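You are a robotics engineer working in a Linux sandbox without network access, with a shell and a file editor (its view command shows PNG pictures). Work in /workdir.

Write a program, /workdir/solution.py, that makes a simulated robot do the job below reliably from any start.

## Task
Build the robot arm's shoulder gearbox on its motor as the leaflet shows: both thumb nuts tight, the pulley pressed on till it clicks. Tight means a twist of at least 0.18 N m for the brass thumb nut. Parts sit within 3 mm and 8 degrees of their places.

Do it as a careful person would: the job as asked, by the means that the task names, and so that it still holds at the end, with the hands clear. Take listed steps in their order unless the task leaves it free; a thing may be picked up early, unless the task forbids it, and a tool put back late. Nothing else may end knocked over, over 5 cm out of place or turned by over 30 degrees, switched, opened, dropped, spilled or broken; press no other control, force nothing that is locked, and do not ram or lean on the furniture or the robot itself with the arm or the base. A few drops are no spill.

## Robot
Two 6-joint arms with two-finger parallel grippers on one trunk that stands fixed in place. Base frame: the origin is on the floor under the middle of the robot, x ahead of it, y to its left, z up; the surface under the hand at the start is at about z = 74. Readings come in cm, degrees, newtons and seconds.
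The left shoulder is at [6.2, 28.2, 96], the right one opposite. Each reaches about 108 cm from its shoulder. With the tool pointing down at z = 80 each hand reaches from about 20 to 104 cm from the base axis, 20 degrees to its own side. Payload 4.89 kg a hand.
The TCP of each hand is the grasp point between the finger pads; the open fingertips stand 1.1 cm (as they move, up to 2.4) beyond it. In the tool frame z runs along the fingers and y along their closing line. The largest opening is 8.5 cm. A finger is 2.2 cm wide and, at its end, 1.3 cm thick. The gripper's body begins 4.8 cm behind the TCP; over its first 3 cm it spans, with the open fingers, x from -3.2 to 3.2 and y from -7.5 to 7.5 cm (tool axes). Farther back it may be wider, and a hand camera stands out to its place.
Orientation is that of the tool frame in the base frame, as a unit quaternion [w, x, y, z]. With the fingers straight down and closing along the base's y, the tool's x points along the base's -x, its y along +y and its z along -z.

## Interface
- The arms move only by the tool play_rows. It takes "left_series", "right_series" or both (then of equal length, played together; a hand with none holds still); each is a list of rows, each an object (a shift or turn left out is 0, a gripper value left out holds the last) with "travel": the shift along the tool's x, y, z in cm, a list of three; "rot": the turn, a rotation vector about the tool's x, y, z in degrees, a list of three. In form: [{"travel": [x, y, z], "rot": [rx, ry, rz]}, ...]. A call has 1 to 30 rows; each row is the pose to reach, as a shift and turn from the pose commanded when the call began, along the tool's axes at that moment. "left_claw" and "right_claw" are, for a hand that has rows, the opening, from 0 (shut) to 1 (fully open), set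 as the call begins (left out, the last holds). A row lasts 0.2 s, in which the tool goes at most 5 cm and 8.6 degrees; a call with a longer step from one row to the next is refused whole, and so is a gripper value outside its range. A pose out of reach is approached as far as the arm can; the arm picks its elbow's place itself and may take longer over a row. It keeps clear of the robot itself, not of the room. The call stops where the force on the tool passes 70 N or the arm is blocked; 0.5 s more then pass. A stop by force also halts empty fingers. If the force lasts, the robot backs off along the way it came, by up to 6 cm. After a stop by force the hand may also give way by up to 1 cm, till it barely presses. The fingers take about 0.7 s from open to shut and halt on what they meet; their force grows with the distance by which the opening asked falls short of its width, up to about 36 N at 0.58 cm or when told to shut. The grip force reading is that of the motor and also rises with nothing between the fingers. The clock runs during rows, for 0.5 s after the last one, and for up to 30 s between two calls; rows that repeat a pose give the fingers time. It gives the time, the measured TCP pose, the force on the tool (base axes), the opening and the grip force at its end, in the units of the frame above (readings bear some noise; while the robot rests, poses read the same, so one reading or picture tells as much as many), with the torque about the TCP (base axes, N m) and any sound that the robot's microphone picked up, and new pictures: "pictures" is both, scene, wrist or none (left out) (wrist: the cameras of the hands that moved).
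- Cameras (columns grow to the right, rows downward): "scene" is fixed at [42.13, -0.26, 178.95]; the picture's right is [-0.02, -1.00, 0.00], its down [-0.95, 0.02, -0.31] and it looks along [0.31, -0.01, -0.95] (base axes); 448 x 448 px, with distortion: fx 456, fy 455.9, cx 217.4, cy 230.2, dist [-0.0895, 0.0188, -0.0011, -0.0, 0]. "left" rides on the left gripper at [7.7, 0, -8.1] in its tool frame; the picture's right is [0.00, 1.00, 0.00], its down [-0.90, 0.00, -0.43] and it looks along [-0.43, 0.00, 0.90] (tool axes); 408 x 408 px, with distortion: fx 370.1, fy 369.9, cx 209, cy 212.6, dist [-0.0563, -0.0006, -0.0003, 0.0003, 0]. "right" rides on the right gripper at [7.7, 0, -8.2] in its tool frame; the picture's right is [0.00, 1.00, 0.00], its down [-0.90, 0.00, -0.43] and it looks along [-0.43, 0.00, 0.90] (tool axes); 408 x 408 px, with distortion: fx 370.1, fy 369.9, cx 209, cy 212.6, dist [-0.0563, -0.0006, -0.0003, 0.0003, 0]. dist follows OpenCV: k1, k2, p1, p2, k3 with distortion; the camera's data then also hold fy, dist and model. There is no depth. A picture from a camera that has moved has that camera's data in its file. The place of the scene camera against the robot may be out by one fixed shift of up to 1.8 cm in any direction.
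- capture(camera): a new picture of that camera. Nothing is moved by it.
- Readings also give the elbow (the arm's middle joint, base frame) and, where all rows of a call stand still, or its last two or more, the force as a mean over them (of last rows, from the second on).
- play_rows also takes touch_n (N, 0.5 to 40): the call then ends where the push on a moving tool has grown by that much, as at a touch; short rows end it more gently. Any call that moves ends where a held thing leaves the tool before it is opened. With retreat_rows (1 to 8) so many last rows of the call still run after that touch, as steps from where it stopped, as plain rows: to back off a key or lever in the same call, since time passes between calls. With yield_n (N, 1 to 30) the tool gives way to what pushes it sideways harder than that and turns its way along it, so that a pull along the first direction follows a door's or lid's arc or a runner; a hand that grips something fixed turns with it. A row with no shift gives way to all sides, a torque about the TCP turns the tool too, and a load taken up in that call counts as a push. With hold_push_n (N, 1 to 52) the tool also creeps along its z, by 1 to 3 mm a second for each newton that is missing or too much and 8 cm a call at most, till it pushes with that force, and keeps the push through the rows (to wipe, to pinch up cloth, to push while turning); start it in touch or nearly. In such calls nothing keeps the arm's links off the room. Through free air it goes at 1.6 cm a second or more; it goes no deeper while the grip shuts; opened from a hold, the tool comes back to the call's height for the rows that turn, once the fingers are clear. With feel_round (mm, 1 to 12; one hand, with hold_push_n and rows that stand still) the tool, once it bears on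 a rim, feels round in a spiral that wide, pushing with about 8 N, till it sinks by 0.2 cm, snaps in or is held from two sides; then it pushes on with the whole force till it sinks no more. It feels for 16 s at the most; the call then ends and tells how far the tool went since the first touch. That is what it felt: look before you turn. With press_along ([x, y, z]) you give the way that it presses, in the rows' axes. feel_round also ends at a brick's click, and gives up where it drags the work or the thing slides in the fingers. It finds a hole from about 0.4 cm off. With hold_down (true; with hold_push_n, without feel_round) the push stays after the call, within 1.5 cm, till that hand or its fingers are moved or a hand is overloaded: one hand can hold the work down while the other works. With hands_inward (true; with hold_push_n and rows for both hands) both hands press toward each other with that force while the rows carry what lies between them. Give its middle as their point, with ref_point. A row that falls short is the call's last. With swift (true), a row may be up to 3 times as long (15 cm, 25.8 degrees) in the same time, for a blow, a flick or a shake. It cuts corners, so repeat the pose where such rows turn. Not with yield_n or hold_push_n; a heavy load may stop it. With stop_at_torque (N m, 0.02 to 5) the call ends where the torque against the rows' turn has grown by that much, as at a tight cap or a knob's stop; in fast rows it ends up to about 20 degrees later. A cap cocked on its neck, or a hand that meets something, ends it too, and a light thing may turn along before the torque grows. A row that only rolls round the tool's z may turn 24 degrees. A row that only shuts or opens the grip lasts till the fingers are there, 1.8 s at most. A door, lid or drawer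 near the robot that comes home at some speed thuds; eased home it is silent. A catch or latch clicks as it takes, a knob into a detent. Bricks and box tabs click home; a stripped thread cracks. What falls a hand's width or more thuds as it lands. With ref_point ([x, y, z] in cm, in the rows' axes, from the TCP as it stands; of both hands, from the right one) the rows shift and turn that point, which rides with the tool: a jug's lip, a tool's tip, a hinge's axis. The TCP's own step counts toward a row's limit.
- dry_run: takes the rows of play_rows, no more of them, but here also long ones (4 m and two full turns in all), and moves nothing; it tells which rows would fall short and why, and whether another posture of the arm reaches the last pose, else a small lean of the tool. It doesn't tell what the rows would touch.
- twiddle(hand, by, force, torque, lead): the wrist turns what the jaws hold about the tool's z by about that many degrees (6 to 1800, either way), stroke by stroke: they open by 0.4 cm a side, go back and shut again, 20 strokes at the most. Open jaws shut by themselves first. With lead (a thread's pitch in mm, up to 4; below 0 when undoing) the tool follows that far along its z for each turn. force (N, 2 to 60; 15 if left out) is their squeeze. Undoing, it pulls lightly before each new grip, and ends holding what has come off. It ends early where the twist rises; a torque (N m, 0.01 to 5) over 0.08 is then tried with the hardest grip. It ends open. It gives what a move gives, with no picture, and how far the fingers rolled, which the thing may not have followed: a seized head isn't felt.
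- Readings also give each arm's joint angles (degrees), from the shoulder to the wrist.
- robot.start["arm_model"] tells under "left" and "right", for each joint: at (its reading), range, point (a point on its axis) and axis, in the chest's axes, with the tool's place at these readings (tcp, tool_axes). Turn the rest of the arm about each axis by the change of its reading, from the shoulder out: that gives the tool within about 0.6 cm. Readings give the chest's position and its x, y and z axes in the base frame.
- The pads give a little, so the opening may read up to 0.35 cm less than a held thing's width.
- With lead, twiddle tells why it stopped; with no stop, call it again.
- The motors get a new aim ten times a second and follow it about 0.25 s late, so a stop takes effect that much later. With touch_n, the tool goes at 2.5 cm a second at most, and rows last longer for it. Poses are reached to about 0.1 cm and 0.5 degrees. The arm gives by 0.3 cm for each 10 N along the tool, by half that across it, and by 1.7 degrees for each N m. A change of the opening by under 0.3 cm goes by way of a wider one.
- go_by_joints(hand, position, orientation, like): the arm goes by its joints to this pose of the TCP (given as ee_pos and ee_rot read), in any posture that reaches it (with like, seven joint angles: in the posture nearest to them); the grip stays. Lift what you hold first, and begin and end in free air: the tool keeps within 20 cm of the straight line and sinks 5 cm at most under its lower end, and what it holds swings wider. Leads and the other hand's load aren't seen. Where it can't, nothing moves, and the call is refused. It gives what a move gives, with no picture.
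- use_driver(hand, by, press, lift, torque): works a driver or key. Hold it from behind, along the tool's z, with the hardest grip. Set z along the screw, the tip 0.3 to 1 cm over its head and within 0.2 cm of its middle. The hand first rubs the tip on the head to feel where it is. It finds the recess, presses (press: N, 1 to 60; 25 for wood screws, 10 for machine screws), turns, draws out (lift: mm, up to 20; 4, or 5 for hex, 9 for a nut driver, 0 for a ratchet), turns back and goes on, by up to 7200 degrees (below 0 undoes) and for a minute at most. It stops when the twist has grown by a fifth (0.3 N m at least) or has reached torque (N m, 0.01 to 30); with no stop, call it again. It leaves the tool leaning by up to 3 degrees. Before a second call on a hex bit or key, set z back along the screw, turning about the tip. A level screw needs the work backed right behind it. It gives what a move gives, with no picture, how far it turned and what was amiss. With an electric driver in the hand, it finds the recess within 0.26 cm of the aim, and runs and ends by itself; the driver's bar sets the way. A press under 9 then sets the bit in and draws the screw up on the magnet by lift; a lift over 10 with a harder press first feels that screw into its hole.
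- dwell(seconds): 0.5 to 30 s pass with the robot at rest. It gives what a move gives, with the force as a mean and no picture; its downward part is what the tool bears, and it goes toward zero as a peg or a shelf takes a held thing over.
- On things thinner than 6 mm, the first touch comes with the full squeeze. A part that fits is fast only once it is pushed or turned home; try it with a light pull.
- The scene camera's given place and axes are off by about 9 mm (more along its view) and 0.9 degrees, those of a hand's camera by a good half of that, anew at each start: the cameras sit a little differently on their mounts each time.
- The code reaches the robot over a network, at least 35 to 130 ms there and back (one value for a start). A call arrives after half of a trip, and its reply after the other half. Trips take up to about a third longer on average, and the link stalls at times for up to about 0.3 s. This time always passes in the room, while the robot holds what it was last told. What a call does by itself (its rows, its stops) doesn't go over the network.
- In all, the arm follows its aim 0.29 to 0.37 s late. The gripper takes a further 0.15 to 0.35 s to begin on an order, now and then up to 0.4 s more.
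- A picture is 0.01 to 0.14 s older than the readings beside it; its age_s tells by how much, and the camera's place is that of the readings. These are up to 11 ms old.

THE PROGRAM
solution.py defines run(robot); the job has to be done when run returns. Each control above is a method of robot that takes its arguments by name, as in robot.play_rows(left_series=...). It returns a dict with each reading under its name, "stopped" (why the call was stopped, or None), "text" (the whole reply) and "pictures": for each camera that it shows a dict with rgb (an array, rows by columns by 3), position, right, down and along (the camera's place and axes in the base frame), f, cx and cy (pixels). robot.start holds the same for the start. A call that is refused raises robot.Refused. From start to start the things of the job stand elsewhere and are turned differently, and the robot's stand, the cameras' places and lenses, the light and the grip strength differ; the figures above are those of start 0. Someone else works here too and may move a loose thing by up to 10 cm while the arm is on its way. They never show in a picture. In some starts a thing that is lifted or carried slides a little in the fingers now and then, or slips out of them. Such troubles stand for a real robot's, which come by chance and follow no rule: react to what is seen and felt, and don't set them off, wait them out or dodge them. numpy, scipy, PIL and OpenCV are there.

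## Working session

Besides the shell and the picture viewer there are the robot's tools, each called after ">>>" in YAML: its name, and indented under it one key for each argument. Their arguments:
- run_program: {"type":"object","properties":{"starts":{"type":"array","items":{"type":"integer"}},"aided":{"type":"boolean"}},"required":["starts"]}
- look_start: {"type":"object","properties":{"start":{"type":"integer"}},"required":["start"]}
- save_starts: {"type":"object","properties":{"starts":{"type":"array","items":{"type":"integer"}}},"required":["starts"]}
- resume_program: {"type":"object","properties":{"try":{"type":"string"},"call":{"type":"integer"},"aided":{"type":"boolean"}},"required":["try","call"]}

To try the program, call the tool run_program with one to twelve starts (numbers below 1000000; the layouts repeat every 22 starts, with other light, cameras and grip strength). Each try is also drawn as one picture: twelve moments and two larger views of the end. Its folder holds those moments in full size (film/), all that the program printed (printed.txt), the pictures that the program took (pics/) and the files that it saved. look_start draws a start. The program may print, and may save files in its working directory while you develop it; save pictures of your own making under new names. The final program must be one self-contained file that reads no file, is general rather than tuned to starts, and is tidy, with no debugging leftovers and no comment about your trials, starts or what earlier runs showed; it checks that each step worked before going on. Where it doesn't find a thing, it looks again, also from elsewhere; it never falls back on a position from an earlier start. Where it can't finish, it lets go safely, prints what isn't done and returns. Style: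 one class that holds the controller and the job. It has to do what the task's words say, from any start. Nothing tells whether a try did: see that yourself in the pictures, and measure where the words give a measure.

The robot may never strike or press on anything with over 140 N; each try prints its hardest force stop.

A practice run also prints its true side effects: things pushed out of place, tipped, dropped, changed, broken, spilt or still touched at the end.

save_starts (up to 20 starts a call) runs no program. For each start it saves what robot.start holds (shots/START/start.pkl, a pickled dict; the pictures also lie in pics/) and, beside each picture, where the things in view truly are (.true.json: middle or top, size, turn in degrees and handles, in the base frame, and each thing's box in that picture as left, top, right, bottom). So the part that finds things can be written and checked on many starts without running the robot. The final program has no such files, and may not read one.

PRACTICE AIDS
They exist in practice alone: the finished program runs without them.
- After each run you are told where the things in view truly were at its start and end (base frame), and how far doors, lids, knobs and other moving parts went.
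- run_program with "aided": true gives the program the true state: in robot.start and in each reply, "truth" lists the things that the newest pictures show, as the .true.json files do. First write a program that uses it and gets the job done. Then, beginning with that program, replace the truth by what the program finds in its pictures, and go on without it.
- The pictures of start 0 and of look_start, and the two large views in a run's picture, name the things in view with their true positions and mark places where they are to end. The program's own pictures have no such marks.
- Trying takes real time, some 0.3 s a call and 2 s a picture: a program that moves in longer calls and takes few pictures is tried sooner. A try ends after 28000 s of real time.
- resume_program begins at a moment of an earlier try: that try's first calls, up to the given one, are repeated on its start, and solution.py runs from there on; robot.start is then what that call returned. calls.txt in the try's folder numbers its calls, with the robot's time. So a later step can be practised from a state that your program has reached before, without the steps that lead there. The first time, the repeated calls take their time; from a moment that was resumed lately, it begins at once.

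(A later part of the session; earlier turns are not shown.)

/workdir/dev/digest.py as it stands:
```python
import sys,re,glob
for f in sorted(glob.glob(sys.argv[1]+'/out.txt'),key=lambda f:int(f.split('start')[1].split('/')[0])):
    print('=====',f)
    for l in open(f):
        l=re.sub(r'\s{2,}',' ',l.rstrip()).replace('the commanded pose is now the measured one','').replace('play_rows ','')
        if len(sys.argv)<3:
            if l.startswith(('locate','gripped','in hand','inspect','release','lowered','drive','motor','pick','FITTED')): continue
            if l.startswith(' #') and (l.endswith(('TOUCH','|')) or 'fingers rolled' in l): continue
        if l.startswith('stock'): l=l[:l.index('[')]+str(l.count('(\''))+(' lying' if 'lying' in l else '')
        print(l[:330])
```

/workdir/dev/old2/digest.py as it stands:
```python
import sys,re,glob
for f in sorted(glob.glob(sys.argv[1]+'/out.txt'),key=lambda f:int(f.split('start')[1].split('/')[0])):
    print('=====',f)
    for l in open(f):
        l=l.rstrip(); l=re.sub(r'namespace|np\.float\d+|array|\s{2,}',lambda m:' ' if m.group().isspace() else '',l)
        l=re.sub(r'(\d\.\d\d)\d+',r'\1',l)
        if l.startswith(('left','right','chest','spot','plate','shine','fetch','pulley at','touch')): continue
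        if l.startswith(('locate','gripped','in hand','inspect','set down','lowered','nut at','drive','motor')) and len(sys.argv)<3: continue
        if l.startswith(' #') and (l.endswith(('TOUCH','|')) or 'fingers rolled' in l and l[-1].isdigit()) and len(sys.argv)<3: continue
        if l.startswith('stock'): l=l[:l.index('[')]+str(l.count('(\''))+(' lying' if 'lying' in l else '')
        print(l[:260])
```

>>> run_program:
  starts: [110,111,112,113,114,115,116,117,118,119,120,121]

```text
start 110: the program ran to its end; ended at 1346 s after 579 calls; force stops 0; side effects: none; picture: runs/029_start110/film.png
truly, at the start (base frame, cm): steel bearing middle [95.7, 7.8, 74.6], turned 27.0 degrees; steel bearing middle [71.4, 14.0, 74.6], turned -114.0 degrees; orange lobed disc middle [84.0, -4.2, 74.6], turned 109.0 degrees; steel ring pin middle [72.8, 19.0, 75.7], turned -64.0 degrees; steel ring pin middle [84.5, -14.3, 75.7], turned 155.0 degrees; steel ring pin middle [82.1, 24.3, 75.7], turned 122.0 degrees; steel ring pin middle [89.9, 9.6, 75.7], turned 145.0 degrees; steel ring pin middle [88.6, 23.8, 75.7], turned 51.0 degrees; steel ring pin middle [66.1, -14.5, 75.7], turned -22.0 degrees; steel ring pin middle [65.7, 11.6, 75.7], turned -71.0 degrees; teal output rotor middle [76.8, 45.8, 76.8], turned 6.0 degrees; white gearbox cover middle [97.1, 36.3, 74.8], turned 15.0 degrees; brass thumb nut middle [64.9, -20.8, 74.7], turned 109.0 degrees; brass thumb nut middle [68.7, 6.2, 74.7], turned -94.0 degrees; white timing pulley middle [93.4, -11.1, 74.9], turned -168.0 degrees
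truly, at the end (base frame, cm): steel ring pin middle [77.9, 10.7, 81.1], turned 175.0 degrees; white gearbox cover middle [81.0, 10.0, 83.7], turned 90.0 degrees; brass thumb nut middle [81.0, 15.8, 84.1], turned 125.0 degrees; brass thumb nut middle [80.9, 4.2, 84.1], turned -127.0 degrees; white timing pulley middle [81.0, 10.0, 86.1], turned -151.0 degrees
Trouble: the bearing slipped out of the fingers.
The gearbox is built: both nuts are tight and the pulley has clicked.

start 111: the program ran to its end; ended at 2668 s after 1214 calls; force stops 0; side effects: none; picture: runs/029_start111/film.png
truly, at the start (base frame, cm): steel bearing middle [90.7, 24.0, 74.6], turned -66.0 degrees; steel bearing middle [66.4, -6.9, 74.6], turned -164.0 degrees; orange lobed disc middle [95.0, 13.7, 74.6], turned -56.0 degrees; steel ring pin middle [93.0, -15.7, 75.7], turned -38.0 degrees; steel ring pin middle [89.8, -20.8, 75.7], turned 92.0 degrees; steel ring pin middle [78.4, -34.3, 75.7], turned 5.0 degrees; steel ring pin middle [81.2, -12.1, 75.7], turned 175.0 degrees; steel ring pin middle [98.0, 0.1, 75.7], turned -87.0 degrees; steel ring pin middle [85.6, -13.7, 75.7], turned -79.0 degrees; steel ring pin middle [74.1, -31.5, 74.6], turned -2.0 degrees; teal output rotor middle [64.4, 8.5, 76.8], turned 11.0 degrees; white gearbox cover middle [86.3, 35.8, 74.8], turned -6.0 degrees; brass thumb nut middle [69.4, 1.1, 74.7], turned -44.0 degrees; brass thumb nut middle [98.1, -25.8, 74.7], turned -136.0 degrees; white timing pulley middle [93.5, -9.8, 74.9], turned 111.0 degrees; shoulder motor middle [81.0, 0.0, 79.3], turned -90.0 degrees
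truly, at the end (base frame, cm): steel bearing middle [81.0, 0.0, 84.4], turned -90.0 degrees; steel ring pin middle [77.9, 0.7, 81.1], turned -76.0 degrees; teal output rotor middle [81.0, 0.0, 83.5], turned -87.0 degrees; white gearbox cover middle [81.0, 0.0, 83.7], turned -90.0 degrees; brass thumb nut middle [81.0, -5.8, 84.1], turned -87.0 degrees; brass thumb nut middle [81.0, 5.8, 84.1], turned -122.0 degrees; white timing pulley middle [81.0, 0.0, 86.1], turned 90.0 degrees
Trouble: the fingers missed the bearing.
Trouble: the rotor slipped out of the fingers.
Trouble: the fingers missed the lying rotor.
Trouble: the fingers missed the lying rotor.
Trouble: the rotor did not go into its seat.
Trouble: the nut slipped out of the fingers.
The gearbox is built: both nuts are tight and the pulley has clicked.

start 112: the program ran to its end; ended at 1278 s after 591 calls; force stops 0; side effects: none; picture: runs/029_start112/film.png
truly, at the start (base frame, cm): steel bearing middle [93.2, 27.1, 74.6], turned 91.0 degrees; steel bearing middle [73.7, 32.6, 74.6], turned 52.0 degrees; orange lobed disc middle [76.1, 9.5, 74.6], turned 170.0 degrees; steel ring pin middle [88.0, 29.9, 75.7], turned 156.0 degrees; steel ring pin middle [70.3, 11.4, 75.7], turned -68.0 degrees; steel ring pin middle [69.2, -7.4, 75.7], turned 100.0 degrees; steel ring pin middle [84.0, 2.6, 75.7], turned -72.0 degrees; steel ring pin middle [85.1, -15.0, 75.7], turned -87.0 degrees; steel ring pin middle [99.7, 10.9, 75.7], turned -79.0 degrees; steel ring pin middle [69.2, 4.9, 75.7], turned 141.0 degrees; teal output rotor middle [81.8, 37.3, 76.8], turned 145.0 degrees; white gearbox cover middle [95.4, 40.1, 74.8], turned -92.0 degrees; brass thumb nut middle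 [96.7, -15.2, 74.7], turned -50.0 degrees; brass thumb nut middle [79.6, 28.4, 74.7], turned 60.0 degrees; white timing pulley middle [98.2, 1.7, 74.9], turned -38.0 degrees; shoulder motor middle [86.0, 15.0, 79.3], turned -90.0 degrees
truly, at the end (base frame, cm): steel ring pin middle [83.5, 13.0, 81.1], turned -103.0 degrees; white gearbox cover middle [86.1, 15.0, 83.7], turned -90.0 degrees; brass thumb nut middle [86.0, 20.8, 84.1], turned -37.0 degrees; brass thumb nut middle [86.0, 9.2, 84.1], turned 40.0 degrees; white timing pulley middle [86.0, 15.0, 86.1], turned -30.0 degrees
The gearbox is built: both nuts are tight and the pulley has clicked.

start 113: the program ran to its end; ended at 1288 s after 582 calls; force stops 0; side effects: none; picture: runs/029_start113/film.png
truly, at the start (base frame, cm): steel bearing middle [84.6, -4.3, 74.6], turned -96.0 degrees; steel bearing middle [88.6, 24.0, 74.6], turned -107.0 degrees; orange lobed disc middle [91.5, 8.7, 74.6], turned 32.0 degrees; steel ring pin middle [62.0, 2.3, 75.7], turned -4.0 degrees; steel ring pin middle [78.6, -10.0, 75.7], turned 71.0 degrees; steel ring pin middle [89.2, -12.3, 75.7], turned -138.0 degrees; steel ring pin middle [69.9, 6.0, 75.7], turned -13.0 degrees; steel ring pin middle [89.8, -5.0, 75.7], turned -78.0 degrees; steel ring pin middle [90.5, 17.8, 75.7], turned 175.0 degrees; steel ring pin middle [68.3, -1.8, 75.7], turned 89.0 degrees; teal output rotor middle [88.0, 29.7, 76.8], turned -73.0 degrees; white gearbox cover middle [72.6, 32.4, 74.8], turned 67.0 degrees; brass thumb nut middle [65.7, 10.5, 74.7], turned -156.0 degrees; brass thumb nut middle [63.7, -21.3, 74.7], turned -31.0 degrees; white timing pulley middle [90.4, -19.8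, 74.9], turned -16.0 degrees; shoulder motor middle [81.0, 10.0, 79.3], turned -90.0 degrees
truly, at the end (base frame, cm): steel ring pin middle [77.9, 10.7, 81.1], turned -119.0 degrees; white gearbox cover middle [81.0, 10.0, 83.7], turned 90.0 degrees; brass thumb nut middle [80.9, 4.2, 84.1], turned -172.0 degrees; brass thumb nut middle [81.0, 15.8, 84.1], turned -17.0 degrees; white timing pulley middle [81.0, 10.0, 86.1], turned 30.0 degrees
The gearbox is built: both nuts are tight and the pulley has clicked.

start 114: the program ran to its end; ended at 1332 s after 563 calls; force stops 0; side effects: none; picture: runs/029_start114/film.png
truly, at the start (base frame, cm): steel bearing middle [70.0, 16.2, 74.6], turned -122.0 degrees; steel bearing middle [85.5, 6.7, 74.6], turned 28.0 degrees; orange lobed disc middle [77.6, 18.6, 74.6], turned -101.0 degrees; steel ring pin middle [65.8, -20.4, 75.7], turned 52.0 degrees; steel ring pin middle [68.5, -13.0, 75.7], turned 90.0 degrees; steel ring pin middle [92.7, -9.3, 75.7], turned 119.0 degrees; steel ring pin middle [64.8, -12.0, 75.7], turned -123.0 degrees; steel ring pin middle [65.1, -8.2, 75.7], turned -79.0 degrees; steel ring pin middle [82.3, -28.1, 75.7], turned -129.0 degrees; steel ring pin middle [64.8, -30.0, 75.7], turned -115.0 degrees; teal output rotor middle [77.4, 27.0, 76.8], turned 156.0 degrees; white gearbox cover middle [67.8, 2.5, 74.8], turned 70.0 degrees; brass thumb nut middle [90.6, -38.3, 74.7], turned 118.0 degrees; brass thumb nut middle [91.1, 1.6, 74.7], turned -179.0 degrees; white timing pulley middle [92.8, -27.9, 74.9], turned 43.0 degrees; shoulder motor middle [81.0, -5.0, 79.3], turned -90.0 degrees
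truly, at the end (base frame, cm): steel bearing middle [81.0, -5.0, 84.4], turned 89.0 degrees; steel ring pin middle [77.8, -4.3, 81.1], turned -113.0 degrees; teal output rotor middle [81.0, -5.0, 83.5], turned 147.0 degrees; white gearbox cover middle [81.0, -5.0, 83.7], turned 90.0 degrees; brass thumb nut middle [81.0, -10.8, 84.1], turned 107.0 degrees; brass thumb nut middle [81.0, 0.8, 84.1], turned -156.0 degrees; white timing pulley middle [81.0, -5.0, 86.1], turned 30.0 degrees
The gearbox is built: both nuts are tight and the pulley has clicked.

start 115: the program ran to its end; ended at 1421 s after 626 calls; force stops 0; side effects: none; picture: runs/029_start115/film.png
truly, at the start (base frame, cm): steel bearing middle [79.0, -11.5, 74.6], turned -4.0 degrees; steel bearing middle [91.3, -11.0, 74.6], turned -155.0 degrees; orange lobed disc middle [70.7, 31.0, 74.6], turned 28.0 degrees; steel ring pin middle [87.5, -19.9, 75.7], turned 91.0 degrees; steel ring pin middle [71.9, 5.5, 75.7], turned -161.0 degrees; steel ring pin middle [65.3, -4.4, 75.7], turned -68.0 degrees; steel ring pin middle [66.8, -33.2, 75.7], turned -104.0 degrees; steel ring pin middle [68.1, 1.0, 75.7], turned 151.0 degrees; steel ring pin middle [72.8, -4.2, 75.7], turned -139.0 degrees; steel ring pin middle [95.5, -5.1, 75.7], turned 125.0 degrees; teal output rotor middle [79.7, 15.7, 76.8], turned -18.0 degrees; white gearbox cover middle [91.3, 19.2, 74.8], turned -120.0 degrees; brass thumb nut middle [89.4, -28.3, 74.7], turned -157.0 degrees; brass thumb nut middle [70.0, 13.1, 74.7], turned 102.0 degrees; white timing pulley middle [61.8, -11.2, 74.9], turned -20.0 degrees; shoulder motor middle [81.0, 0.0, 79.3], turned -90.0 degrees
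truly, at the end (base frame, cm): steel bearing middle [81.0, 0.0, 84.4], turned 140.0 degrees; steel ring pin middle [77.9, 0.7, 81.1], turned -74.0 degrees; steel ring pin middle [78.5, -2.0, 81.1], turned 65.0 degrees; teal output rotor middle [81.0, 0.0, 83.5], turned -30.0 degrees; white gearbox cover middle [81.1, 0.0, 83.7], turned -90.0 degrees; brass thumb nut middle [81.0, 5.8, 84.1], turned -141.0 degrees; brass thumb nut middle [81.0, -5.8, 84.1], turned 56.0 degrees; white timing pulley middle [81.0, 0.0, 86.1], turned -30.0 degrees
Trouble: the fingers missed the bearing.
The gearbox is built: both nuts are tight and the pulley has clicked.

start 116: the program ran to its end; ended at 1350 s after 563 calls; force stops 0; side effects: none; picture: runs/029_start116/film.png
truly, at the start (base frame, cm): steel bearing middle [74.6, 22.4, 74.6], turned -160.0 degrees; steel bearing middle [72.5, 27.9, 74.6], turned 43.0 degrees; orange lobed disc middle [65.5, 1.3, 74.6], turned 148.0 degrees; steel ring pin middle [68.7, -11.6, 75.7], turned -76.0 degrees; steel ring pin middle [91.7, -31.6, 75.7], turned -41.0 degrees; steel ring pin middle [80.8, 13.8, 75.7], turned -126.0 degrees; steel ring pin middle [70.8, -6.6, 75.7], turned 16.0 degrees; steel ring pin middle [87.6, -35.0, 75.7], turned -129.0 degrees; steel ring pin middle [87.3, -11.0, 75.7], turned -164.0 degrees; steel ring pin middle [77.5, -37.5, 75.7], turned 166.0 degrees; teal output rotor middle [92.2, -3.3, 76.8], turned 167.0 degrees; white gearbox cover middle [89.9, 24.9, 74.8], turned -105.0 degrees; brass thumb nut middle [85.9, -27.8, 74.7], turned -69.0 degrees; brass thumb nut middle [91.7, -13.1, 74.7], turned 180.0 degrees; white timing pulley middle [81.7, -14.5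, 74.9], turned -83.0 degrees; shoulder motor middle [81.0, 0.0, 79.3], turned -90.0 degrees
truly, at the end (base frame, cm): steel bearing middle [81.0, 0.0, 84.4], turned -175.0 degrees; steel ring pin middle [77.9, 0.7, 81.1], turned -99.0 degrees; teal output rotor middle [80.9, 0.0, 83.5], turned 153.0 degrees; white gearbox cover middle [81.0, 0.1, 83.7], turned -90.0 degrees; brass thumb nut middle [81.0, 5.8, 84.1], turned -54.0 degrees; brass thumb nut middle [81.0, -5.8, 84.1], turned 176.0 degrees; white timing pulley middle [80.9, 0.0, 86.1], turned -90.0 degrees
The gearbox is built: both nuts are tight and the pulley has clicked.

start 117: the program ran to its end; ended at 1787 s after 829 calls; force stops 0; side effects: none; picture: runs/029_start117/film.png
truly, at the start (base frame, cm): steel bearing middle [72.4, 19.6, 74.6], turned 160.0 degrees; steel bearing middle [74.2, 29.6, 74.6], turned -142.0 degrees; orange lobed disc middle [81.5, 39.0, 74.6], turned -14.0 degrees; steel ring pin middle [86.5, -10.8, 75.7], turned -62.0 degrees; steel ring pin middle [72.3, -17.3, 75.7], turned -48.0 degrees; steel ring pin middle [78.5, 22.2, 75.7], turned 13.0 degrees; steel ring pin middle [68.9, -10.3, 75.7], turned -156.0 degrees; steel ring pin middle [85.4, -3.9, 75.7], turned 77.0 degrees; steel ring pin middle [86.6, 25.0, 75.7], turned 21.0 degrees; steel ring pin middle [82.2, 25.8, 75.7], turned -175.0 degrees; teal output rotor middle [70.9, 9.3, 76.8], turned -93.0 degrees; white gearbox cover middle [106.7, 37.1, 74.8], turned -9.0 degrees; brass thumb nut middle [72.6, 2.0, 74.7], turned 82.0 degrees; brass thumb nut middle [99.7, 5.4, 74.7], turned 114.0 degrees; white timing pulley middle [100.2, -7.8, 74.9], turned 168.0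 degrees
truly, at the end (base frame, cm): white gearbox cover middle [85.9, 10.1, 83.7], turned -90.0 degrees; brass thumb nut middle [86.0, 4.2, 84.1], turned 68.0 degrees; brass thumb nut middle [86.0, 15.8, 84.1], turned 149.0 degrees; white timing pulley middle [86.0, 10.0, 86.1], turned -150.0 degrees
Trouble: the pin slipped out of the fingers.
Trouble: the pin slipped out of the fingers.
Trouble: the pin slipped out of the fingers.
The gearbox is built: both nuts are tight and the pulley has clicked.

start 118: the program ran to its end; ended at 1319 s after 578 calls; force stops 0; side effects: none; picture: runs/029_start118/film.png
truly, at the start (base frame, cm): steel bearing middle [90.6, -12.0, 74.6], turned 166.0 degrees; steel bearing middle [70.2, 4.5, 74.6], turned -11.0 degrees; orange lobed disc middle [83.6, -20.5, 74.6], turned 67.0 degrees; steel ring pin middle [80.2, -39.0, 75.7], turned -66.0 degrees; steel ring pin middle [72.7, -11.8, 75.7], turned -125.0 degrees; steel ring pin middle [67.8, -10.5, 75.7], turned -163.0 degrees; steel ring pin middle [71.6, -1.4, 75.7], turned -153.0 degrees; steel ring pin middle [89.5, -6.0, 75.7], turned 124.0 degrees; steel ring pin middle [63.9, -26.1, 75.7], turned 107.0 degrees; steel ring pin middle [64.4, -30.5, 75.7], turned -56.0 degrees; teal output rotor middle [71.6, 28.7, 76.8], turned -89.0 degrees; white gearbox cover middle [79.5, 14.4, 74.8], turned -151.0 degrees; brass thumb nut middle [71.1, -42.4, 74.7], turned 119.0 degrees; brass thumb nut middle [65.8, -21.1, 74.7], turned 179.0 degrees; white timing pulley middle [90.3, -30.8, 74.9], turned 118.0 degrees; shoulder motor middle [81.0, -5.0, 79.3], turned -90.0 degrees
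truly, at the end (base frame, cm): teal output rotor middle [81.0, -5.0, 83.5], turned -90.0 degrees; white gearbox cover middle [80.9, -5.0, 83.7], turned -89.0 degrees; brass thumb nut middle [81.0, -10.8, 84.1], turned 105.0 degrees; brass thumb nut middle [81.0, 0.8, 84.1], turned 173.0 degrees; white timing pulley middle [81.0, -5.0, 86.1], turned 150.0 degrees
Trouble: the fingers missed the nut.
The gearbox is built: both nuts are tight and the pulley has clicked.

start 119: the program ran to its end; ended at 2232 s after 1030 calls; force stops 0; side effects: none; picture: runs/029_start119/film.png
truly, at the start (base frame, cm): steel bearing middle [73.8, 34.3, 74.6], turned 73.0 degrees; steel bearing middle [69.2, 26.3, 74.6], turned 97.0 degrees; orange lobed disc middle [91.6, 29.2, 74.6], turned 171.0 degrees; steel ring pin middle [67.0, -1.5, 75.7], turned 62.0 degrees; steel ring pin middle [81.5, -16.9, 75.7], turned 121.0 degrees; steel ring pin middle [87.1, -1.7, 75.7], turned 99.0 degrees; steel ring pin middle [76.6, 2.1, 74.8], turned -94.0 degrees; steel ring pin middle [76.7, 11.9, 75.7], turned 24.0 degrees; steel ring pin middle [73.4, 2.1, 75.7], turned 130.0 degrees; steel ring pin middle [87.4, -11.1, 75.7], turned 95.0 degrees; teal output rotor middle [71.2, 16.5, 76.8], turned 41.0 degrees; white gearbox cover middle [86.7, 44.2, 74.8], turned 49.0 degrees; brass thumb nut middle [98.4, 20.7, 74.7], turned -155.0 degrees; brass thumb nut middle [98.5, 9.4, 74.7], turned -62.0 degrees; white timing pulley middle [72.1, -7.1, 74.9], turned -168.0 degrees
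truly, at the end (base frame, cm): steel ring pin middle [83.5, 13.0, 81.1], turned -105.0 degrees; steel ring pin middle [82.9, 15.7, 81.1], turned 150.0 degrees; white gearbox cover middle [86.0, 15.0, 83.7], turned 90.0 degrees; brass thumb nut middle [86.0, 9.2, 84.1], turned -160.0 degrees; brass thumb nut middle [86.0, 20.8, 84.1], turned -125.0 degrees; white timing pulley middle [86.0, 15.0, 86.1], turned -150.0 degrees
Trouble: the fingers missed the bearing.
Trouble: the pin slipped out of the fingers.
Trouble: the pin slipped out of the fingers.
Trouble: the pin slipped out of the fingers.
Trouble: the rotor slipped out of the fingers.
The gearbox is built: both nuts are tight and the pulley has clicked.

start 120: the program ran to its end; ended at 1542 s after 684 calls; force stops 0; side effects: none; picture: runs/029_start120/film.png
truly, at the start (base frame, cm): steel bearing middle [77.3, -1.7, 74.6], turned -5.0 degrees; steel bearing middle [73.9, 23.8, 74.6], turned 93.0 degrees; orange lobed disc middle [72.7, 15.1, 74.6], turned 48.0 degrees; steel ring pin middle [87.5, -10.1, 75.7], turned 28.0 degrees; steel ring pin middle [69.6, -4.0, 75.7], turned 22.0 degrees; steel ring pin middle [99.7, -16.4, 75.7], turned -94.0 degrees; steel ring pin middle [73.5, 6.0, 75.7], turned 112.0 degrees; steel ring pin middle [73.9, -6.7, 75.7], turned -106.0 degrees; steel ring pin middle [75.7, -26.7, 75.7], turned 160.0 degrees; steel ring pin middle [71.9, -0.2, 75.7], turned 68.0 degrees; teal output rotor middle [83.3, 26.9, 76.8], turned 45.0 degrees; white gearbox cover middle [93.5, 38.5, 74.8], turned 168.0 degrees; brass thumb nut middle [96.6, 12.0, 74.7], turned 169.0 degrees; brass thumb nut middle [69.9, -15.3, 74.7], turned 154.0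 degrees; white timing pulley middle [90.4, -29.7, 74.9], turned -62.0 degrees; shoulder motor middle [86.0, 5.0, 79.3], turned -90.0 degrees
truly, at the end (base frame, cm): steel ring pin middle [82.9, 5.7, 81.1], turned 98.0 degrees; white gearbox cover middle [86.0, 5.0, 83.7], turned 90.0 degrees; brass thumb nut middle [86.0, 10.8, 84.1], turned -141.0 degrees; brass thumb nut middle [86.0, -0.8, 84.1], turned 118.0 degrees; white timing pulley middle [86.0, 5.0, 86.1], turned -30.0 degrees
Trouble: the pin slipped out of the fingers.
Trouble: the cover did not go into its seat.
The gearbox is built: both nuts are tight and the pulley has clicked.

start 121: the program ran to its end; ended at 1555 s after 681 calls; force stops 0; side effects: none; picture: runs/029_start121/film.png
truly, at the start (base frame, cm): steel bearing middle [69.1, -1.3, 74.6], turned 132.0 degrees; steel bearing middle [92.7, 35.6, 74.6], turned -33.0 degrees; orange lobed disc middle [68.0, 25.0, 74.6], turned -165.0 degrees; steel ring pin middle [99.6, -10.0, 75.7], turned 142.0 degrees; steel ring pin middle [69.7, 17.4, 75.7], turned -87.0 degrees; steel ring pin middle [69.7, 6.7, 75.7], turned 8.0 degrees; steel ring pin middle [79.6, -3.4, 75.7], turned 145.0 degrees; steel ring pin middle [95.4, 14.7, 75.7], turned -19.0 degrees; steel ring pin middle [72.0, 13.5, 75.7], turned -101.0 degrees; steel ring pin middle [80.3, -14.1, 75.7], turned 81.0 degrees; teal output rotor middle [69.4, 38.2, 76.8], turned -39.0 degrees; white gearbox cover middle [81.5, 31.9, 74.8], turned 173.0 degrees; brass thumb nut middle [65.2, 3.2, 74.7], turned -90.0 degrees; brass thumb nut middle [88.8, -9.6, 74.7], turned 118.0 degrees; white timing pulley middle [92.3, 1.8, 74.9], turned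 133.0 degrees; shoulder motor middle [81.0, 10.0, 79.3], turned -90.0 degrees
truly, at the end (base frame, cm): steel ring pin middle [77.9, 10.7, 81.1], turned 101.0 degrees; white gearbox cover middle [81.0, 10.0, 83.7], turned 90.0 degrees; brass thumb nut middle [81.0, 4.2, 84.1], turned -96.0 degrees; brass thumb nut middle [81.0, 15.8, 84.1], turned 163.0 degrees; white timing pulley middle [81.0, 10.0, 86.1], turned -150.0 degrees
Trouble: the pin slipped out of the fingers.
Trouble: the fingers missed the bearing.
The gearbox is built: both nuts are tight and the pulley has clicked.
```

```bash
cd /workdir/dev; python digest.py '../runs/029_start11[0-7]' | cut -c1-260
```

```text
===== ../runs/029_start110/out.txt
survey 77 set() 15 []
stock 77 set() 15
put_aside 470 bearing [95.72 7.87 76.08]
Trouble: the bearing slipped out of the fingers.
survey 500 set() 2 []
stock 500 set() 2
put_aside 543 pulley [ 93.43 -10.96 75.95]
put down 549 [('pulley', [67.6, 3.0, 0.0], 0.0)]
 #570 t=1330.6 l {'touch_n': 8.0} pos=[80.95, 10.06, 88.18] F=[-0.9, -0.8, 3.8] w=4.19 | heard: snap
The gearbox is built: both nuts are tight and the pulley has clicked.
DONE 1345.6 579
===== ../runs/029_start111/out.txt
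survey 80 {'pin'} 14 [('pin', [72.1, -28.8, 0.0], 0.82), ('lying pin', [74.1, -31.5, 0.0], 0.95)]
stock 83 set() 15 lying
Trouble: the fingers missed the bearing.
survey 123 {'pin'} 14 [('pin', [72.3, -29.0, 0.0], 0.86), ('lying pin', [74.1, -31.4, 0.0], 0.95)]
stock 128 set() 15 lying
put_aside 170 disc [94.9 13.62 75.95]
put down 176 [('disc', [93.0, 14.9, 0.0], 0.0)]
 #284 t=516.7 r {'hold_push_n': 12.0, 'feel_round': 2.0} pos=[79.53, 2.81, 84.01] F=[0.7, 0.6, 0.1] w=1.16 | the right tool went since the first touch: [-0.17, -0.05, -1.11] stopped in row 3 (right hand): it sank and bears again, or is held from two sides; 
put_aside 358 pin [98.03 0.09 76.03]
put down 365 [('pin', [91.5, 12.1, 0.0], 0.0)]
put_aside 408 pin [ 74.28 -29.93 76.56]
put down 414 [('pin', [84.0, -15.0, 0.0], 0.0)]
 #458 t=797.0 l {} pos=[64.56, 8.37, 94.87] F=[-0.5, 0.3, 0.2] w=0.0 | stopped in row 8 (left hand): the held thing left the tool; 
Trouble: the rotor slipped out of the fingers.
survey 488 {'rotor'} 5 []
search_all 496 {'rotor'} [('lying rotor', [70.6, 2.8, -0.2], 0.92), ('leaning rotor', [67.3, 6.1, -0.2], 0.86), ('lying rotor', [70.5, 2.7, -0.0], 0.84), ('leaning rotor', [67.1, 6.0, 0.3], 0.74), ('rotor', [69.7, 4.1, -0.1], 0.7), ('rotor', [68.9, 4.4, 0.9], 
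search 513 4 [('rotor', [69.1, 4.1, 0.5], 0.52), ('lying rotor', [70.5, 2.8, -0.2], 0.9), ('leaning rotor', [67.0, 6.0, -0.1], 0.79)]
examine 513 [('lying rotor', [70.6, 2.8, -0.2], 0.92)] -> [('lying rotor', [70.5, 2.8, 0.0], 0.9)] -43.44
stock 513 set() 6 lying
search 530 4 [('rotor', [69.0, 4.2, 0.6], 0.52), ('lying rotor', [70.5, 2.8, -0.1], 0.91), ('leaning rotor', [67.0, 6.0, -0.0], 0.78)]
examine 530 [('lying rotor', [70.5, 2.8, 0.0], 0.9)] -> [('lying rotor', [70.5, 2.8, 0.0], 0.91)] 316.44
drag 530 [('lying rotor', [70.5, 2.8, 0.0], 0.91)]
dragged 537 [('lying rotor', [70.9, 4.2, 0.0], 0.91)]
search 553 4 [('rotor', [71.9, 5.5, 0.9], 0.52), ('lying rotor', [72.3, 3.4, -0.1], 0.91), ('leaning rotor', [71.5, 8.1, -0.2], 0.78)]
examine 553 [('lying rotor', [70.9, 4.2, 0.0], 0.91)] -> [('lying rotor', [72.3, 3.4, 0.0], 0.91)] 282.12
Trouble: the fingers missed the lying rotor.
survey 590 {'rotor'} 5 []
search_all 598 {'rotor'} [('lying rotor', [72.4, 3.5, -0.0], 0.9), ('lying rotor', [72.4, 3.4, -0.0], 0.86), ('leaning rotor', [71.6, 8.3, -0.2], 0.8), ('leaning rotor', [71.5, 8.2, 0.1], 0.75), ('rotor', [72.1, 6.3, 0.9], 0.51), ('rotor', [71.9, 5.9, 0.9], 0.
search 615 4 [('rotor', [72.0, 5.7, 0.9], 0.5), ('lying rotor', [72.5, 3.5, -0.1], 0.9), ('leaning rotor', [71.6, 8.2, -0.1], 0.77)]
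examine 615 [('leaning rotor', [71.6, 8.3, -0.2], 0.8)] -> [('lying rotor', [72.5, 3.5, 0.0], 0.9)] 280.44
stock 615 set() 6 lying
search 632 4 [('rotor', [72.0, 5.8, 0.9], 0.5), ('lying rotor', [72.5, 3.5, -0.1], 0.9), ('leaning rotor', [71.7, 8.2, -0.2], 0.77)]
examine 632 [('lying rotor', [72.5, 3.5, 0.0], 0.9)] -> [('lying rotor', [72.5, 3.5, 0.0], 0.9)] 280.44
Trouble: the fingers missed the lying rotor.
survey 669 {'rotor'} 5 []
search_all 677 {'rotor'} [('lying rotor', [72.5, 3.6, -0.0], 0.9), ('lying rotor', [72.4, 3.5, -0.0], 0.87), ('leaning rotor', [71.6, 8.3, 0.0], 0.79), ('leaning rotor', [71.6, 8.3, 0.1], 0.76), ('rotor', [72.1, 6.4, 1.1], 0.53), ('rotor', [72.0, 5.7, 0.9], 0.
search 694 4 [('rotor', [72.1, 5.7, 0.8], 0.5), ('lying rotor', [72.5, 3.5, -0.2], 0.9), ('leaning rotor', [71.7, 8.3, -0.1], 0.76)]
examine 694 [('leaning rotor', [71.6, 8.3, 0.0], 0.79)] -> [('lying rotor', [72.5, 3.5, 0.0], 0.9)] 280.44
stock 694 set() 6 lying
search 711 4 [('rotor', [72.1, 5.7, 0.7], 0.5), ('lying rotor', [72.5, 3.6, -0.1], 0.9), ('leaning rotor', [71.6, 8.3, -0.2], 0.77)]
examine 711 [('lying rotor', [72.5, 3.5, 0.0], 0.9)] -> [('lying rotor', [72.5, 3.6, 0.0], 0.9)] 280.44
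drag 711 [('lying rotor', [72.5, 3.6, 0.0], 0.9)]
dragged 718 [('lying rotor', [71.3, 5.8, 0.0], 0.9)]
search 734 4 [('rotor', [73.6, 4.9, 1.1], 0.55), ('lying rotor', [73.6, 2.5, -0.1], 0.91), ('leaning rotor', [73.7, 7.3, -0.2], 0.79)]
examine 734 [('lying rotor', [71.3, 5.8, 0.0], 0.9)] -> [('lying rotor', [73.6, 2.5, 0.0], 0.91)] -90.0
drag 734 [('lying rotor', [73.6, 2.5, 0.0], 0.91)]
dragged 741 [('lying rotor', [72.2, 3.3, 0.0], 0.91)]
search 757 4 [('rotor', [72.3, 4.2, 0.8], 0.53), ('lying rotor', [72.6, 2.0, -0.1], 0.91), ('leaning rotor', [72.0, 6.8, -0.0], 0.78)]
examine 757 [('lying rotor', [72.2, 3.3, 0.0], 0.91)] -> [('lying rotor', [72.6, 2.0, 0.0], 0.91)] 276.12
drag 757 [('lying rotor', [72.6, 2.0, 0.0], 0.91)]
dragged 764 [('lying rotor', [71.9, 4.7, 0.0], 0.91)]
search 780 4 [('rotor', [72.4, 2.5, 0.4], 0.58), ('lying rotor', [72.8, 0.6, -0.1], 0.93), ('leaning rotor', [71.5, 5.2, -0.2], 0.82)]
examine 780 [('lying rotor', [71.9, 4.7, 0.0], 0.91)] -> [('lying rotor', [72.8, 0.6, 0.0], 0.93)] -76.56
drag 780 [('lying rotor', [72.8, 0.6, 0.0], 0.93)]
dragged 787 [('lying rotor', [72.1, 3.3, 0.0], 0.93)]
search 803 4 [('rotor', [73.5, 1.7, 1.2], 0.58), ('lying rotor', [73.7, -0.7, -0.1], 0.93), ('leaning rotor', [73.5, 4.0, -0.2], 0.81)]
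examine 803 [('lying rotor', [72.1, 3.3, 0.0], 0.93)] -> [('lying rotor', [73.7, -0.7, 0.0], 0.93)] 274.44
drag 803 [('lying rotor', [73.7, -0.7, 0.0], 0.93)]
dragged 810 [('lying rotor', [72.6, 1.2, 0.0], 0.93)]
search 826 4 [('rotor', [72.9, 0.8, 0.7], 0.54), ('lying rotor', [73.0, -1.4, -0.1], 0.89), ('leaning rotor', [72.7, 3.4, -0.2], 0.77)]
examine 826 [('lying rotor', [72.6, 1.2, 0.0], 0.93)] -> [('lying rotor', [73.0, -1.4, 0.0], 0.89)] 274.56
drag 826 [('lying rotor', [73.0, -1.4, 0.0], 0.89)]
dragged 833 [('lying rotor', [72.8, -4.1, 0.0], 0.89)]
search 850 4 [('rotor', [72.6, -2.9, 0.9], 0.51), ('lying rotor', [72.8, -5.1, -0.1], 0.92), ('leaning rotor', [72.4, -0.4, -0.2], 0.77)]
examine 850 [('lying rotor', [72.8, -4.1, 0.0], 0.89)] -> [('lying rotor', [72.8, -5.1, 0.0], 0.92)] -86.88
put_aside 860 lying rotor [72.66 -5.16 75.99]
put down 868 [('lying rotor', [67.6, 13.6, 0.0], 0.0)]
search 885 4 [('rotor', [68.6, 11.7, 0.3], 0.49), ('lying rotor', [67.6, 13.5, -0.1], 0.88), ('leaning rotor', [69.8, 9.1, -0.2], 0.76)]
examine 885 [('lying rotor', [67.6, 13.6, 0.0], 0.0)] -> [('lying rotor', [67.6, 13.5, 0.0], 0.88)] 118.56
put_aside 894 rotor [69.4 10.45 78.69]
put down 900 [('rotor', [68.9, 11.9, 0.0], 0.0)]
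 #930 t=1813.8 l {'hold_push_n': 12.0, 'feel_round': 2.0} pos=[81.05, 0.01, 86.11] F=[-0.9, -0.3, 8.0] w=1.15 | the left tool went since the first touch: [0.04, 0.05, 0.0]
 #934 t=1823.8 l {'hold_push_n': 12.0, 'feel_round': 3.0} pos=[80.86, 0.02, 86.12] F=[0.4, -1.1, 2.4] w=1.15 | the left tool went since the first touch: [-0.21, 0.08, 0.02] stopped in row 3 (left hand): it sank and bears again, or is held from two sides; 
 #939 t=1834.8 l {'hold_push_n': 12.0, 'feel_round': 4.0} pos=[80.86, 0.02, 86.12] F=[0.6, 0.0, 1.1] w=1.15 | the left tool went since the first touch: [-0.19, 0.05, 0.02] stopped in row 3 (left hand): it sank and bears again, or is held from two sides; 
Trouble: the rotor did not go into its seat.
put_aside 941 rotor [81.03 -0.02 83.54]
put down 946 [('rotor', [67.6, -7.5, 0.0], 0.0)]
put_aside 1058 nut [ 98.13 -25.83 75.91]
Trouble: the nut slipped out of the fingers.
survey 1083 set() 3 []
stock 1083 set() 3
put_aside 1097 nut [ 95.63 -21.16 76.02]
put down 1104 [('nut', [94.5, -19.5, 0.0], 0.0)]
put_aside 1178 pulley [93.39 -9.81 75.82]
put down 1185 [('pulley', [91.5, -13.5, 0.0], 0.0)]
 #1206 t=2654.0 r {'touch_n': 8.0} pos=[81.04, -0.02, 87.84] F=[-1.1, 0.1, 7.4] w=4.14 | heard: snap
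The gearbox is built: both nuts are tight and the pulley has clicked.
DONE 2667.6 1214
===== ../runs/029_start112/out.txt
survey 78 set() 15 []
stock 78 set() 15
put_aside 285 pin [99.71 10.84 76.13]
put down 291 [('pin', [89.0, 30.0, 0.0], 0.0)]
put_aside 332 pin [ 84.99 -14.96 76.02]
put down 339 [('pin', [74.0, 7.5, 0.0], 0.0)]
put_aside 477 nut [ 96.65 -15.3 76.07]
put down 483 [('nut', [74.1, 9.0, 0.0], 0.0)]
put_aside 555 pulley [98.21 1.6 76.05]
put down 562 [('pulley', [72.5, 10.6, 0.0], 0.0)]
 #583 t=1264.9 l {'touch_n': 8.0} pos=[85.94, 14.94, 87.81] F=[-0.4, 0.6, 7.2] w=4.16 | heard: snap
The gearbox is built: both nuts are tight and the pulley has clicked.
DONE 1278.4 591
===== ../runs/029_start113/out.txt
survey 76 {'pin'} 14 [('pin', [62.0, 2.4, 0.0], 0.98), ('lying pin', [97.8, -15.6, 0.0], 0.55)]
stock 86 set() 15
put_aside 127 disc [91.56 8.6 76.03]
put down 133 [('disc', [96.0, 36.0, 0.0], 0.0)]
put_aside 343 pin [89.72 -5. 75.92]
put down 350 [('pin', [90.0, -9.0, 0.0], 0.0)]
put_aside 545 pulley [ 90.39 -19.88 75.93]
put down 552 [('pulley', [67.5, 3.0, 0.0], 0.0)]
 #574 t=1274.0 l {'touch_n': 8.0} pos=[81.06, 9.95, 87.88] F=[-0.2, 0.6, 7.4] w=4.16 | heard: snap
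The gearbox is built: both nuts are tight and the pulley has clicked.
DONE 1287.5 582
===== ../runs/029_start114/out.txt
survey 80 set() 15 []
stock 80 set() 15
put_aside 320 pin [92.68 -9.3 76. ]
put down 326 [('pin', [93.0, -15.0, 0.0], 0.0)]
 #386 t=668.9 l {'hold_push_n': 12.0, 'feel_round': 2.0} pos=[80.98, -4.98, 85.78] F=[0.2, -0.7, 0.7] w=1.21 | the left tool went since the first touch: [-0.16, 0.0, 0.0] stopped in row 3 (left hand): it sank and bears again, or is held from two sides; 
put_aside 467 nut [91.19 1.64 75.95]
put down 474 [('nut', [91.5, 12.1, 0.0], 0.0)]
The gearbox is built: both nuts are tight and the pulley has clicked.
DONE 1331.6 563
===== ../runs/029_start115/out.txt
survey 79 {'pin'} 14 []
search_all 91 {'pin'} [('pin', [72.8, -4.1, 0.0], 0.75), ('pin', [72.8, -4.3, 0.2], 0.6), ('lying pin', [72.7, -4.2, 2.3], 0.29), ('lying pin', [102.0, 7.8, 3.8], 0.28), ('lying pin', [104.7, 9.4, 0.8], 0.28), ('lying pin', [72.8, -4.1, 2.3], 0.25)]
search 100 4 [('pin', [72.8, -4.3, -0.2], 0.71), ('lying pin', [72.8, -4.1, 2.4], 0.28)]
examine 100 [('pin', [72.8, -4.1, 0.0], 0.75)] -> [('pin', [72.8, -4.3, 0.0], 0.71)] 0.0
stock 100 set() 15
Trouble: the fingers missed the bearing.
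survey 139 {'pin'} 14 []
stock 148 set() 15
put_aside 386 pin [95.5 -5.01 75.96]
put down 393 [('pin', [91.5, -12.0, 0.0], 0.0)]
put_aside 562 bearing [89.86 -3.96 76.06]
put down 569 [('bearing', [91.4, -12.0, 0.0], 0.0)]
 #618 t=1405.9 r {'touch_n': 8.0} pos=[81.04, 0.01, 88.0] F=[1.0, 0.1, 8.0] w=4.16 | heard: snap
The gearbox is built: both nuts are tight and the pulley has clicked.
DONE 1420.8 626
===== ../runs/029_start116/out.txt
survey 78 {'bearing'} 14 []
search_all 86 {'bearing'} [('bearing', [74.7, 22.5, -0.2], 0.9), ('bearing', [67.0, 0.3, 2.2], 0.4), ('bearing', [67.2, 0.6, 2.0], 0.39)]
search 102 4 [('bearing', [74.6, 22.4, -0.0], 0.9), ('lying bearing', [74.4, 22.5, -1.1], 0.39)]
examine 102 [('bearing', [74.7, 22.5, -0.2], 0.9)] -> [('bearing', [74.6, 22.4, 0.0], 0.9)] 0.0
stock 102 set() 15
put_aside 371 rotor [92.27 -3.23 76.06]
put down 378 [('rotor', [67.4, -1.4, 0.0], 0.0)]
 #528 t=1285.1 l {'hold_push_n': 12.0, 'feel_round': 2.0} pos=[80.89, 0.13, 86.88] F=[1.9, -0.5, 1.6] w=2.0 | the left tool went since the first touch: [-0.11, 0.07, 0.01] stopped in row 3 (left hand): it sank and bears again, or is held from two sides; 
 #555 t=1334.4 r {'touch_n': 8.0} pos=[80.8, -0.05, 87.93] F=[0.9, -0.2, 6.0] w=4.19 | heard: snap
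The gearbox is built: both nuts are tight and the pulley has clicked.
DONE 1350.0 563
===== ../runs/029_start117/out.txt
survey 79 {'pin'} 14 [('pin', [68.9, -10.2, 0.0], 0.99)]
stock 89 set() 15
 #157 t=280.6 l {} pos=[83.51, 19.59, 89.19] F=[-0.1, 1.0, -0.7] w=0.0 | stopped in row 10 (left hand): the held thing left the tool; 
Trouble: the pin slipped out of the fingers.
survey 187 {'pin'} 11 [('pin', [68.9, -10.2, 0.0], 0.99), ('lying pin', [82.8, 24.5, 0.0], 0.94)]
stock 197 set() 13 lying
 #295 t=526.3 l {} pos=[79.72, -5.54, 82.16] F=[-0.5, 0.0, -0.3] w=0.01 | stopped in row 11 (left hand): the held thing left the tool; 
Trouble: the pin slipped out of the fingers.
survey 325 {'pin'} 8 [('lying pin', [73.8, -12.6, 0.0], 0.94), ('lying pin', [82.8, 24.5, 0.0], 0.94)]
stock 333 set() 10 lying
put_aside 346 pin [85.35 -3.81 75.89]
put down 352 [('pin', [90.5, 24.1, 0.0], 0.0)]
put_aside 393 pin [ 86.47 -10.8 75.95]
 #394 t=703.3 l {} pos=[90.19, 5.07, 89.06] F=[0.0, -0.7, -0.3] w=0.0 | stopped in row 14 (left hand): the held thing left the tool; 
Trouble: the pin slipped out of the fingers.
survey 424 {'pin'} 6 [('lying pin', [88.8, -1.9, 0.0], 0.97), ('lying pin', [73.8, -12.6, 0.0], 0.96), ('lying pin', [82.8, 24.5, 0.0], 0.95)]
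stock 436 set() 9 lying
put_aside 449 pin [82.76 22.76 76.54]
put down 455 [('pin', [83.1, 24.0, 0.0], 0.0)]
put_aside 497 pin [89.23 -0.29 76.55]
put down 504 [('pin', [85.9, 24.0, 0.0], 0.0)]
put_aside 547 pin [ 75.49 -12.38 76.62]
put down 555 [('pin', [83.0, 24.1, 0.0], 0.0)]
put_aside 633 cover [106.67 37.17 75.99]
put down 640 [('cover', [96.6, 31.6, 0.0], 0.0)]
put_aside 715 nut [99.6 5.4 75.93]
put down 721 [('nut', [94.9, 24.0, 0.0], 0.0)]
 #774 t=1687.5 l {'hold_push_n': 12.0, 'feel_round': 2.0} pos=[85.81, 10.04, 86.88] F=[0.1, 0.7, 0.9] w=1.96 | the left tool went since the first touch: [-0.2, 0.03, -0.42] stopped in row 3 (left hand): it sank and bears again, or is held from two sides; 
put_aside 793 pulley [100.06 -7.74 75.84]
put down 799 [('pulley', [72.4, 4.6, 0.0], 0.0)]
 #821 t=1772.8 l {'touch_n': 8.0} pos=[85.99, 10.0, 87.89] F=[-1.2, 0.3, 7.1] w=4.18 | heard: snap
The gearbox is built: both nuts are tight and the pulley has clicked.
DONE 1786.7 829
```

```bash
cd /workdir/dev; python digest.py '../runs/029_start11[89]' | cut -c1-260; python digest.py '../runs/029_start12*' | cut -c1-260; ls ../runs/029_start120 ../runs/029_start120/film
```

```text
===== ../runs/029_start118/out.txt
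survey 79 {'pin'} 13 [('pin', [63.7, -26.1, 0.0], 0.86)]
search_all 91 {'pin'} [('pin', [72.7, -11.8, 0.0], 0.66), ('lying pin', [98.8, -29.7, 4.4], 0.32), ('lying pin', [72.7, -11.8, 2.3], 0.26), ('pin', [98.5, -30.6, 2.6], 0.23)]
search 107 4 [('pin', [72.7, -11.8, 0.0], 0.77), ('lying pin', [72.6, -11.8, 2.4], 0.3)]
examine 107 [('pin', [72.7, -11.8, 0.0], 0.66)] -> [('pin', [72.7, -11.8, 0.0], 0.77)] 0.0
stock 107 set() 15
Trouble: the fingers missed the nut.
survey 490 set() 3 []
stock 490 set() 3
The gearbox is built: both nuts are tight and the pulley has clicked.
DONE 1318.7 578
===== ../runs/029_start119/out.txt
survey 78 {'pin'} 12 [('pin', [67.1, -1.5, 0.0], 0.98), ('pin', [73.4, 2.1, 0.0], 0.9), ('lying pin', [75.5, 2.3, 0.0], 0.61)]
search 108 4 [('pin', [75.9, 2.3, -2.3], 0.37), ('pin', [75.2, -0.2, -2.5], 0.06), ('lying pin', [76.6, 2.1, 0.2], 0.79)]
examine 108 [('lying pin', [75.5, 2.3, 0.0], 0.61)] -> [('lying pin', [76.6, 2.1, 0.0], 0.79)] 175.68
stock 108 set() 15 lying
Trouble: the fingers missed the bearing.
survey 148 {'pin'} 13 [('pin', [66.9, -1.5, 0.0], 0.98), ('lying pin', [75.6, 2.3, 0.0], 0.61)]
search 172 4 [('pin', [76.0, 2.2, -2.1], 0.37), ('lying pin', [76.6, 2.1, 0.2], 0.77)]
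examine 172 [('lying pin', [75.6, 2.3, 0.0], 0.61)] -> [('lying pin', [76.6, 2.1, 0.0], 0.77)] 177.12
stock 172 set() 15 lying
 #221 t=426.5 l {'hold_push_n': 12.0, 'feel_round': 2.0} pos=[86.02, 14.85, 82.78] F=[-0.1, -0.5, 1.0] w=5.1 | the left tool went since the first touch: [0.0, 0.17, -1.29] stopped in row 3 (left hand): it sank and bears again, or is held from two sides; 
Trouble: the pin slipped out of the fingers.
survey 268 {'pin'} 10 [('pin', [66.9, -1.5, 0.0], 0.98), ('pin', [73.4, 2.1, 0.0], 0.9), ('lying pin', [75.5, 2.3, 0.0], 0.62)]
stock 280 set() 13 lying
put_aside 379 pin [86.95 -1.7 76. ]
put down 385 [('pin', [73.9, 9.0, 0.0], 0.0)]
put_aside 426 pin [ 81.47 -16.74 76.03]
put down 433 [('pin', [73.9, 9.0, 0.0], 0.0)]
put_aside 474 pin [ 87.3 -11.09 76.06]
put down 480 [('pin', [74.0, 9.1, 0.0], 0.0)]
search 528 4 [('pin', [76.3, 2.2, -2.2], 0.37), ('lying pin', [76.6, 2.2, 0.2], 0.75)]
examine 528 [('lying pin', [75.3, 1.9, 0.0], 0.8)] -> [('lying pin', [76.6, 2.2, 0.0], 0.75)] -2.88
put_aside 535 lying pin [76.52 2.28 75.85]
put down 541 [('lying pin', [72.4, 7.5, 0.0], 0.0)]
put_aside 554 pin [72.96 9.12 76.74]
put down 561 [('pin', [74.0, 9.0, 0.0], 0.0)]
 #574 t=1013.4 l {} pos=[81.03, 11.91, 87.91] F=[-0.3, 0.0, 0.5] w=0.0 | stopped in row 10 (left hand): the held thing left the tool; 
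Trouble: the pin slipped out of the fingers.
survey 604 {'pin'} 6 [('lying pin', [75.2, 17.6, 0.0], 0.75)]
stock 609 set() 7 lying
put_aside 620 lying pin [75.06 17.28 75.95]
put down 626 [('lying pin', [72.4, 7.5, 0.0], 0.0)]
put_aside 637 lying pin [72.51 8. 75.93]
put down 644 [('lying pin', [72.5, 7.6, 0.0], 0.0)]
put_aside 655 lying pin [72.64 7.79 75.88]
put down 661 [('lying pin', [72.5, 7.4, 0.0], 0.0)]
put_aside 674 pin [74.08 6.97 76.6 ]
put down 681 [('pin', [74.0, 9.0, 0.0], 0.0)]
 #694 t=1225.6 l {} pos=[81.06, 12.02, 87.72] F=[0.4, -0.9, 0.1] w=0.0 | stopped in row 10 (left hand): the held thing left the tool; 
Trouble: the pin slipped out of the fingers.
survey 725 set() 7 []
stock 725 set() 7
 #776 t=1376.7 l {} pos=[80.93, 13.3, 91.51] F=[0.4, 0.3, 0.0] w=0.0 | heard: thud stopped in row 15 (left hand): the held thing left the tool; 
Trouble: the rotor slipped out of the fingers.
survey 806 set() 6 []
stock 806 set() 6
put_aside 885 nut [98.33 20.83 76.07]
put down 892 [('nut', [95.0, 28.4, 0.0], 0.0)]
put_aside 935 nut [98.66 9.47 75.86]
put down 942 [('nut', [94.9, 28.5, 0.0], 0.0)]
The gearbox is built: both nuts are tight and the pulley has clicked.
DONE 2232.2 1030
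===== ../runs/029_start120/out.txt
survey 79 set() 15 []
stock 79 set() 15
put_aside 290 pin [ 87.32 -10.09 75.95]
put down 296 [('pin', [74.0, 4.6, 0.0], 0.0)]
 #309 t=541.4 l {} pos=[79.93, 5.44, 87.44] F=[0.0, 0.7, 0.9] w=0.0 | stopped in row 9 (left hand): the held thing left the tool; 
Trouble: the pin slipped out of the fingers.
survey 339 set() 8 []
stock 339 set() 8
put_aside 382 pin [ 99.63 -16.41 75.93]
put down 389 [('pin', [90.5, -9.0, 0.0], 0.0)]
 #478 t=848.9 l {'hold_push_n': 12.0, 'feel_round': 2.0} pos=[85.81, 4.82, 87.04] F=[1.5, -0.2, 0.8] w=3.32 | the left tool went since the first touch: [-0.18, -0.19, -0.83] stopped in row 3 (left hand): it sank and bears again, or is held from two sides; 
 #482 t=858.3 l {'hold_push_n': 12.0, 'feel_round': 3.0} pos=[85.7, 4.79, 87.02] F=[0.8, 1.0, -0.2] w=3.32 | the left tool went since the first touch: [-0.17, -0.12, -0.09] stopped in row 3 (left hand): it sank and bears again, or is held from two sides; 
 #486 t=879.2 l {'hold_push_n': 12.0, 'feel_round': 4.0} pos=[85.51, 4.81, 86.96] F=[-1.5, -7.5, 9.2] w=3.36 | the left tool went since the first touch: [-0.41, -0.07, -0.04]
Trouble: the cover did not go into its seat.
put_aside 488 cover [85.98 5.21 85.83]
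put down 494 [('cover', [86.0, 25.5, 0.0], 0.0)]
put_aside 570 nut [96.61 12.02 76.05]
put down 577 [('nut', [93.5, 19.5, 0.0], 0.0)]
put_aside 648 pulley [ 90.31 -29.72 75.99]
put down 654 [('pulley', [72.5, -1.6, 0.0], 0.0)]
 #676 t=1527.6 l {'touch_n': 8.0} pos=[85.98, 4.97, 87.82] F=[-0.1, 1.1, 6.6] w=4.17 | heard: snap
The gearbox is built: both nuts are tight and the pulley has clicked.
DONE 1542.4 684
===== ../runs/029_start121/out.txt
survey 78 set() 15 []
stock 78 set() 15
Trouble: the pin slipped out of the fingers.
survey 202 set() 12 []
stock 202 set() 12
 #255 t=485.2 l {'hold_push_n': 12.0, 'feel_round': 2.0} pos=[79.55, 12.81, 84.44] F=[3.1, -0.8, 7.8] w=1.21 | the left tool went since the first touch: [-0.08, 0.0, -0.08]
 #259 t=506.4 l {'hold_push_n': 12.0, 'feel_round': 3.0} pos=[79.55, 12.91, 84.16] F=[-1.3, -3.2, 8.3] w=1.16 | the left tool went since the first touch: [-0.07, 0.07, -0.28]
put_aside 305 pin [95.33 14.79 75.84]
put down 311 [('pin', [93.0, 14.9, 0.0], 0.0)]
put_aside 381 pin [ 99.46 -10. 75.86]
put down 388 [('pin', [83.9, -4.5, 0.0], 0.0)]
 #449 t=831.9 l {'hold_push_n': 12.0, 'feel_round': 2.0} pos=[80.94, 9.98, 85.88] F=[0.4, 0.9, 0.2] w=1.17 | the left tool went since the first touch: [-0.1, 0.08, -0.78] stopped in row 3 (left hand): it sank and bears again, or is held from two sides; 
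put_aside 526 nut [88.81 -9.6 75.92]
put down 532 [('nut', [84.0, -4.5, 0.0], 0.0)]
Trouble: the fingers missed the bearing.
survey 602 set() 2 []
stock 602 set() 2
put_aside 645 pulley [92.27 1.82 75.95]
put down 652 [('pulley', [67.5, 7.5, 0.0], 0.0)]
 #673 t=1540.9 l {'touch_n': 8.0} pos=[81.08, 10.01, 87.76] F=[-1.3, 0.8, 7.8] w=4.15 | heard: snap
The gearbox is built: both nuts are tight and the pulley has clicked.
DONE 1555.3 681
../runs/029_start120:
calls.txt
film
film.png
out.txt
pics
printed.txt
solution.py
views00.pkl

../runs/029_start120/film:
00_0s.png
01_47s.png
02_83s.png
03_134s.png
04_228s.png
05_319s.png
06_487s.png
07_642s.png
08_791s.png
09_975s.png
10_1176s.png
11_1542s.png
```

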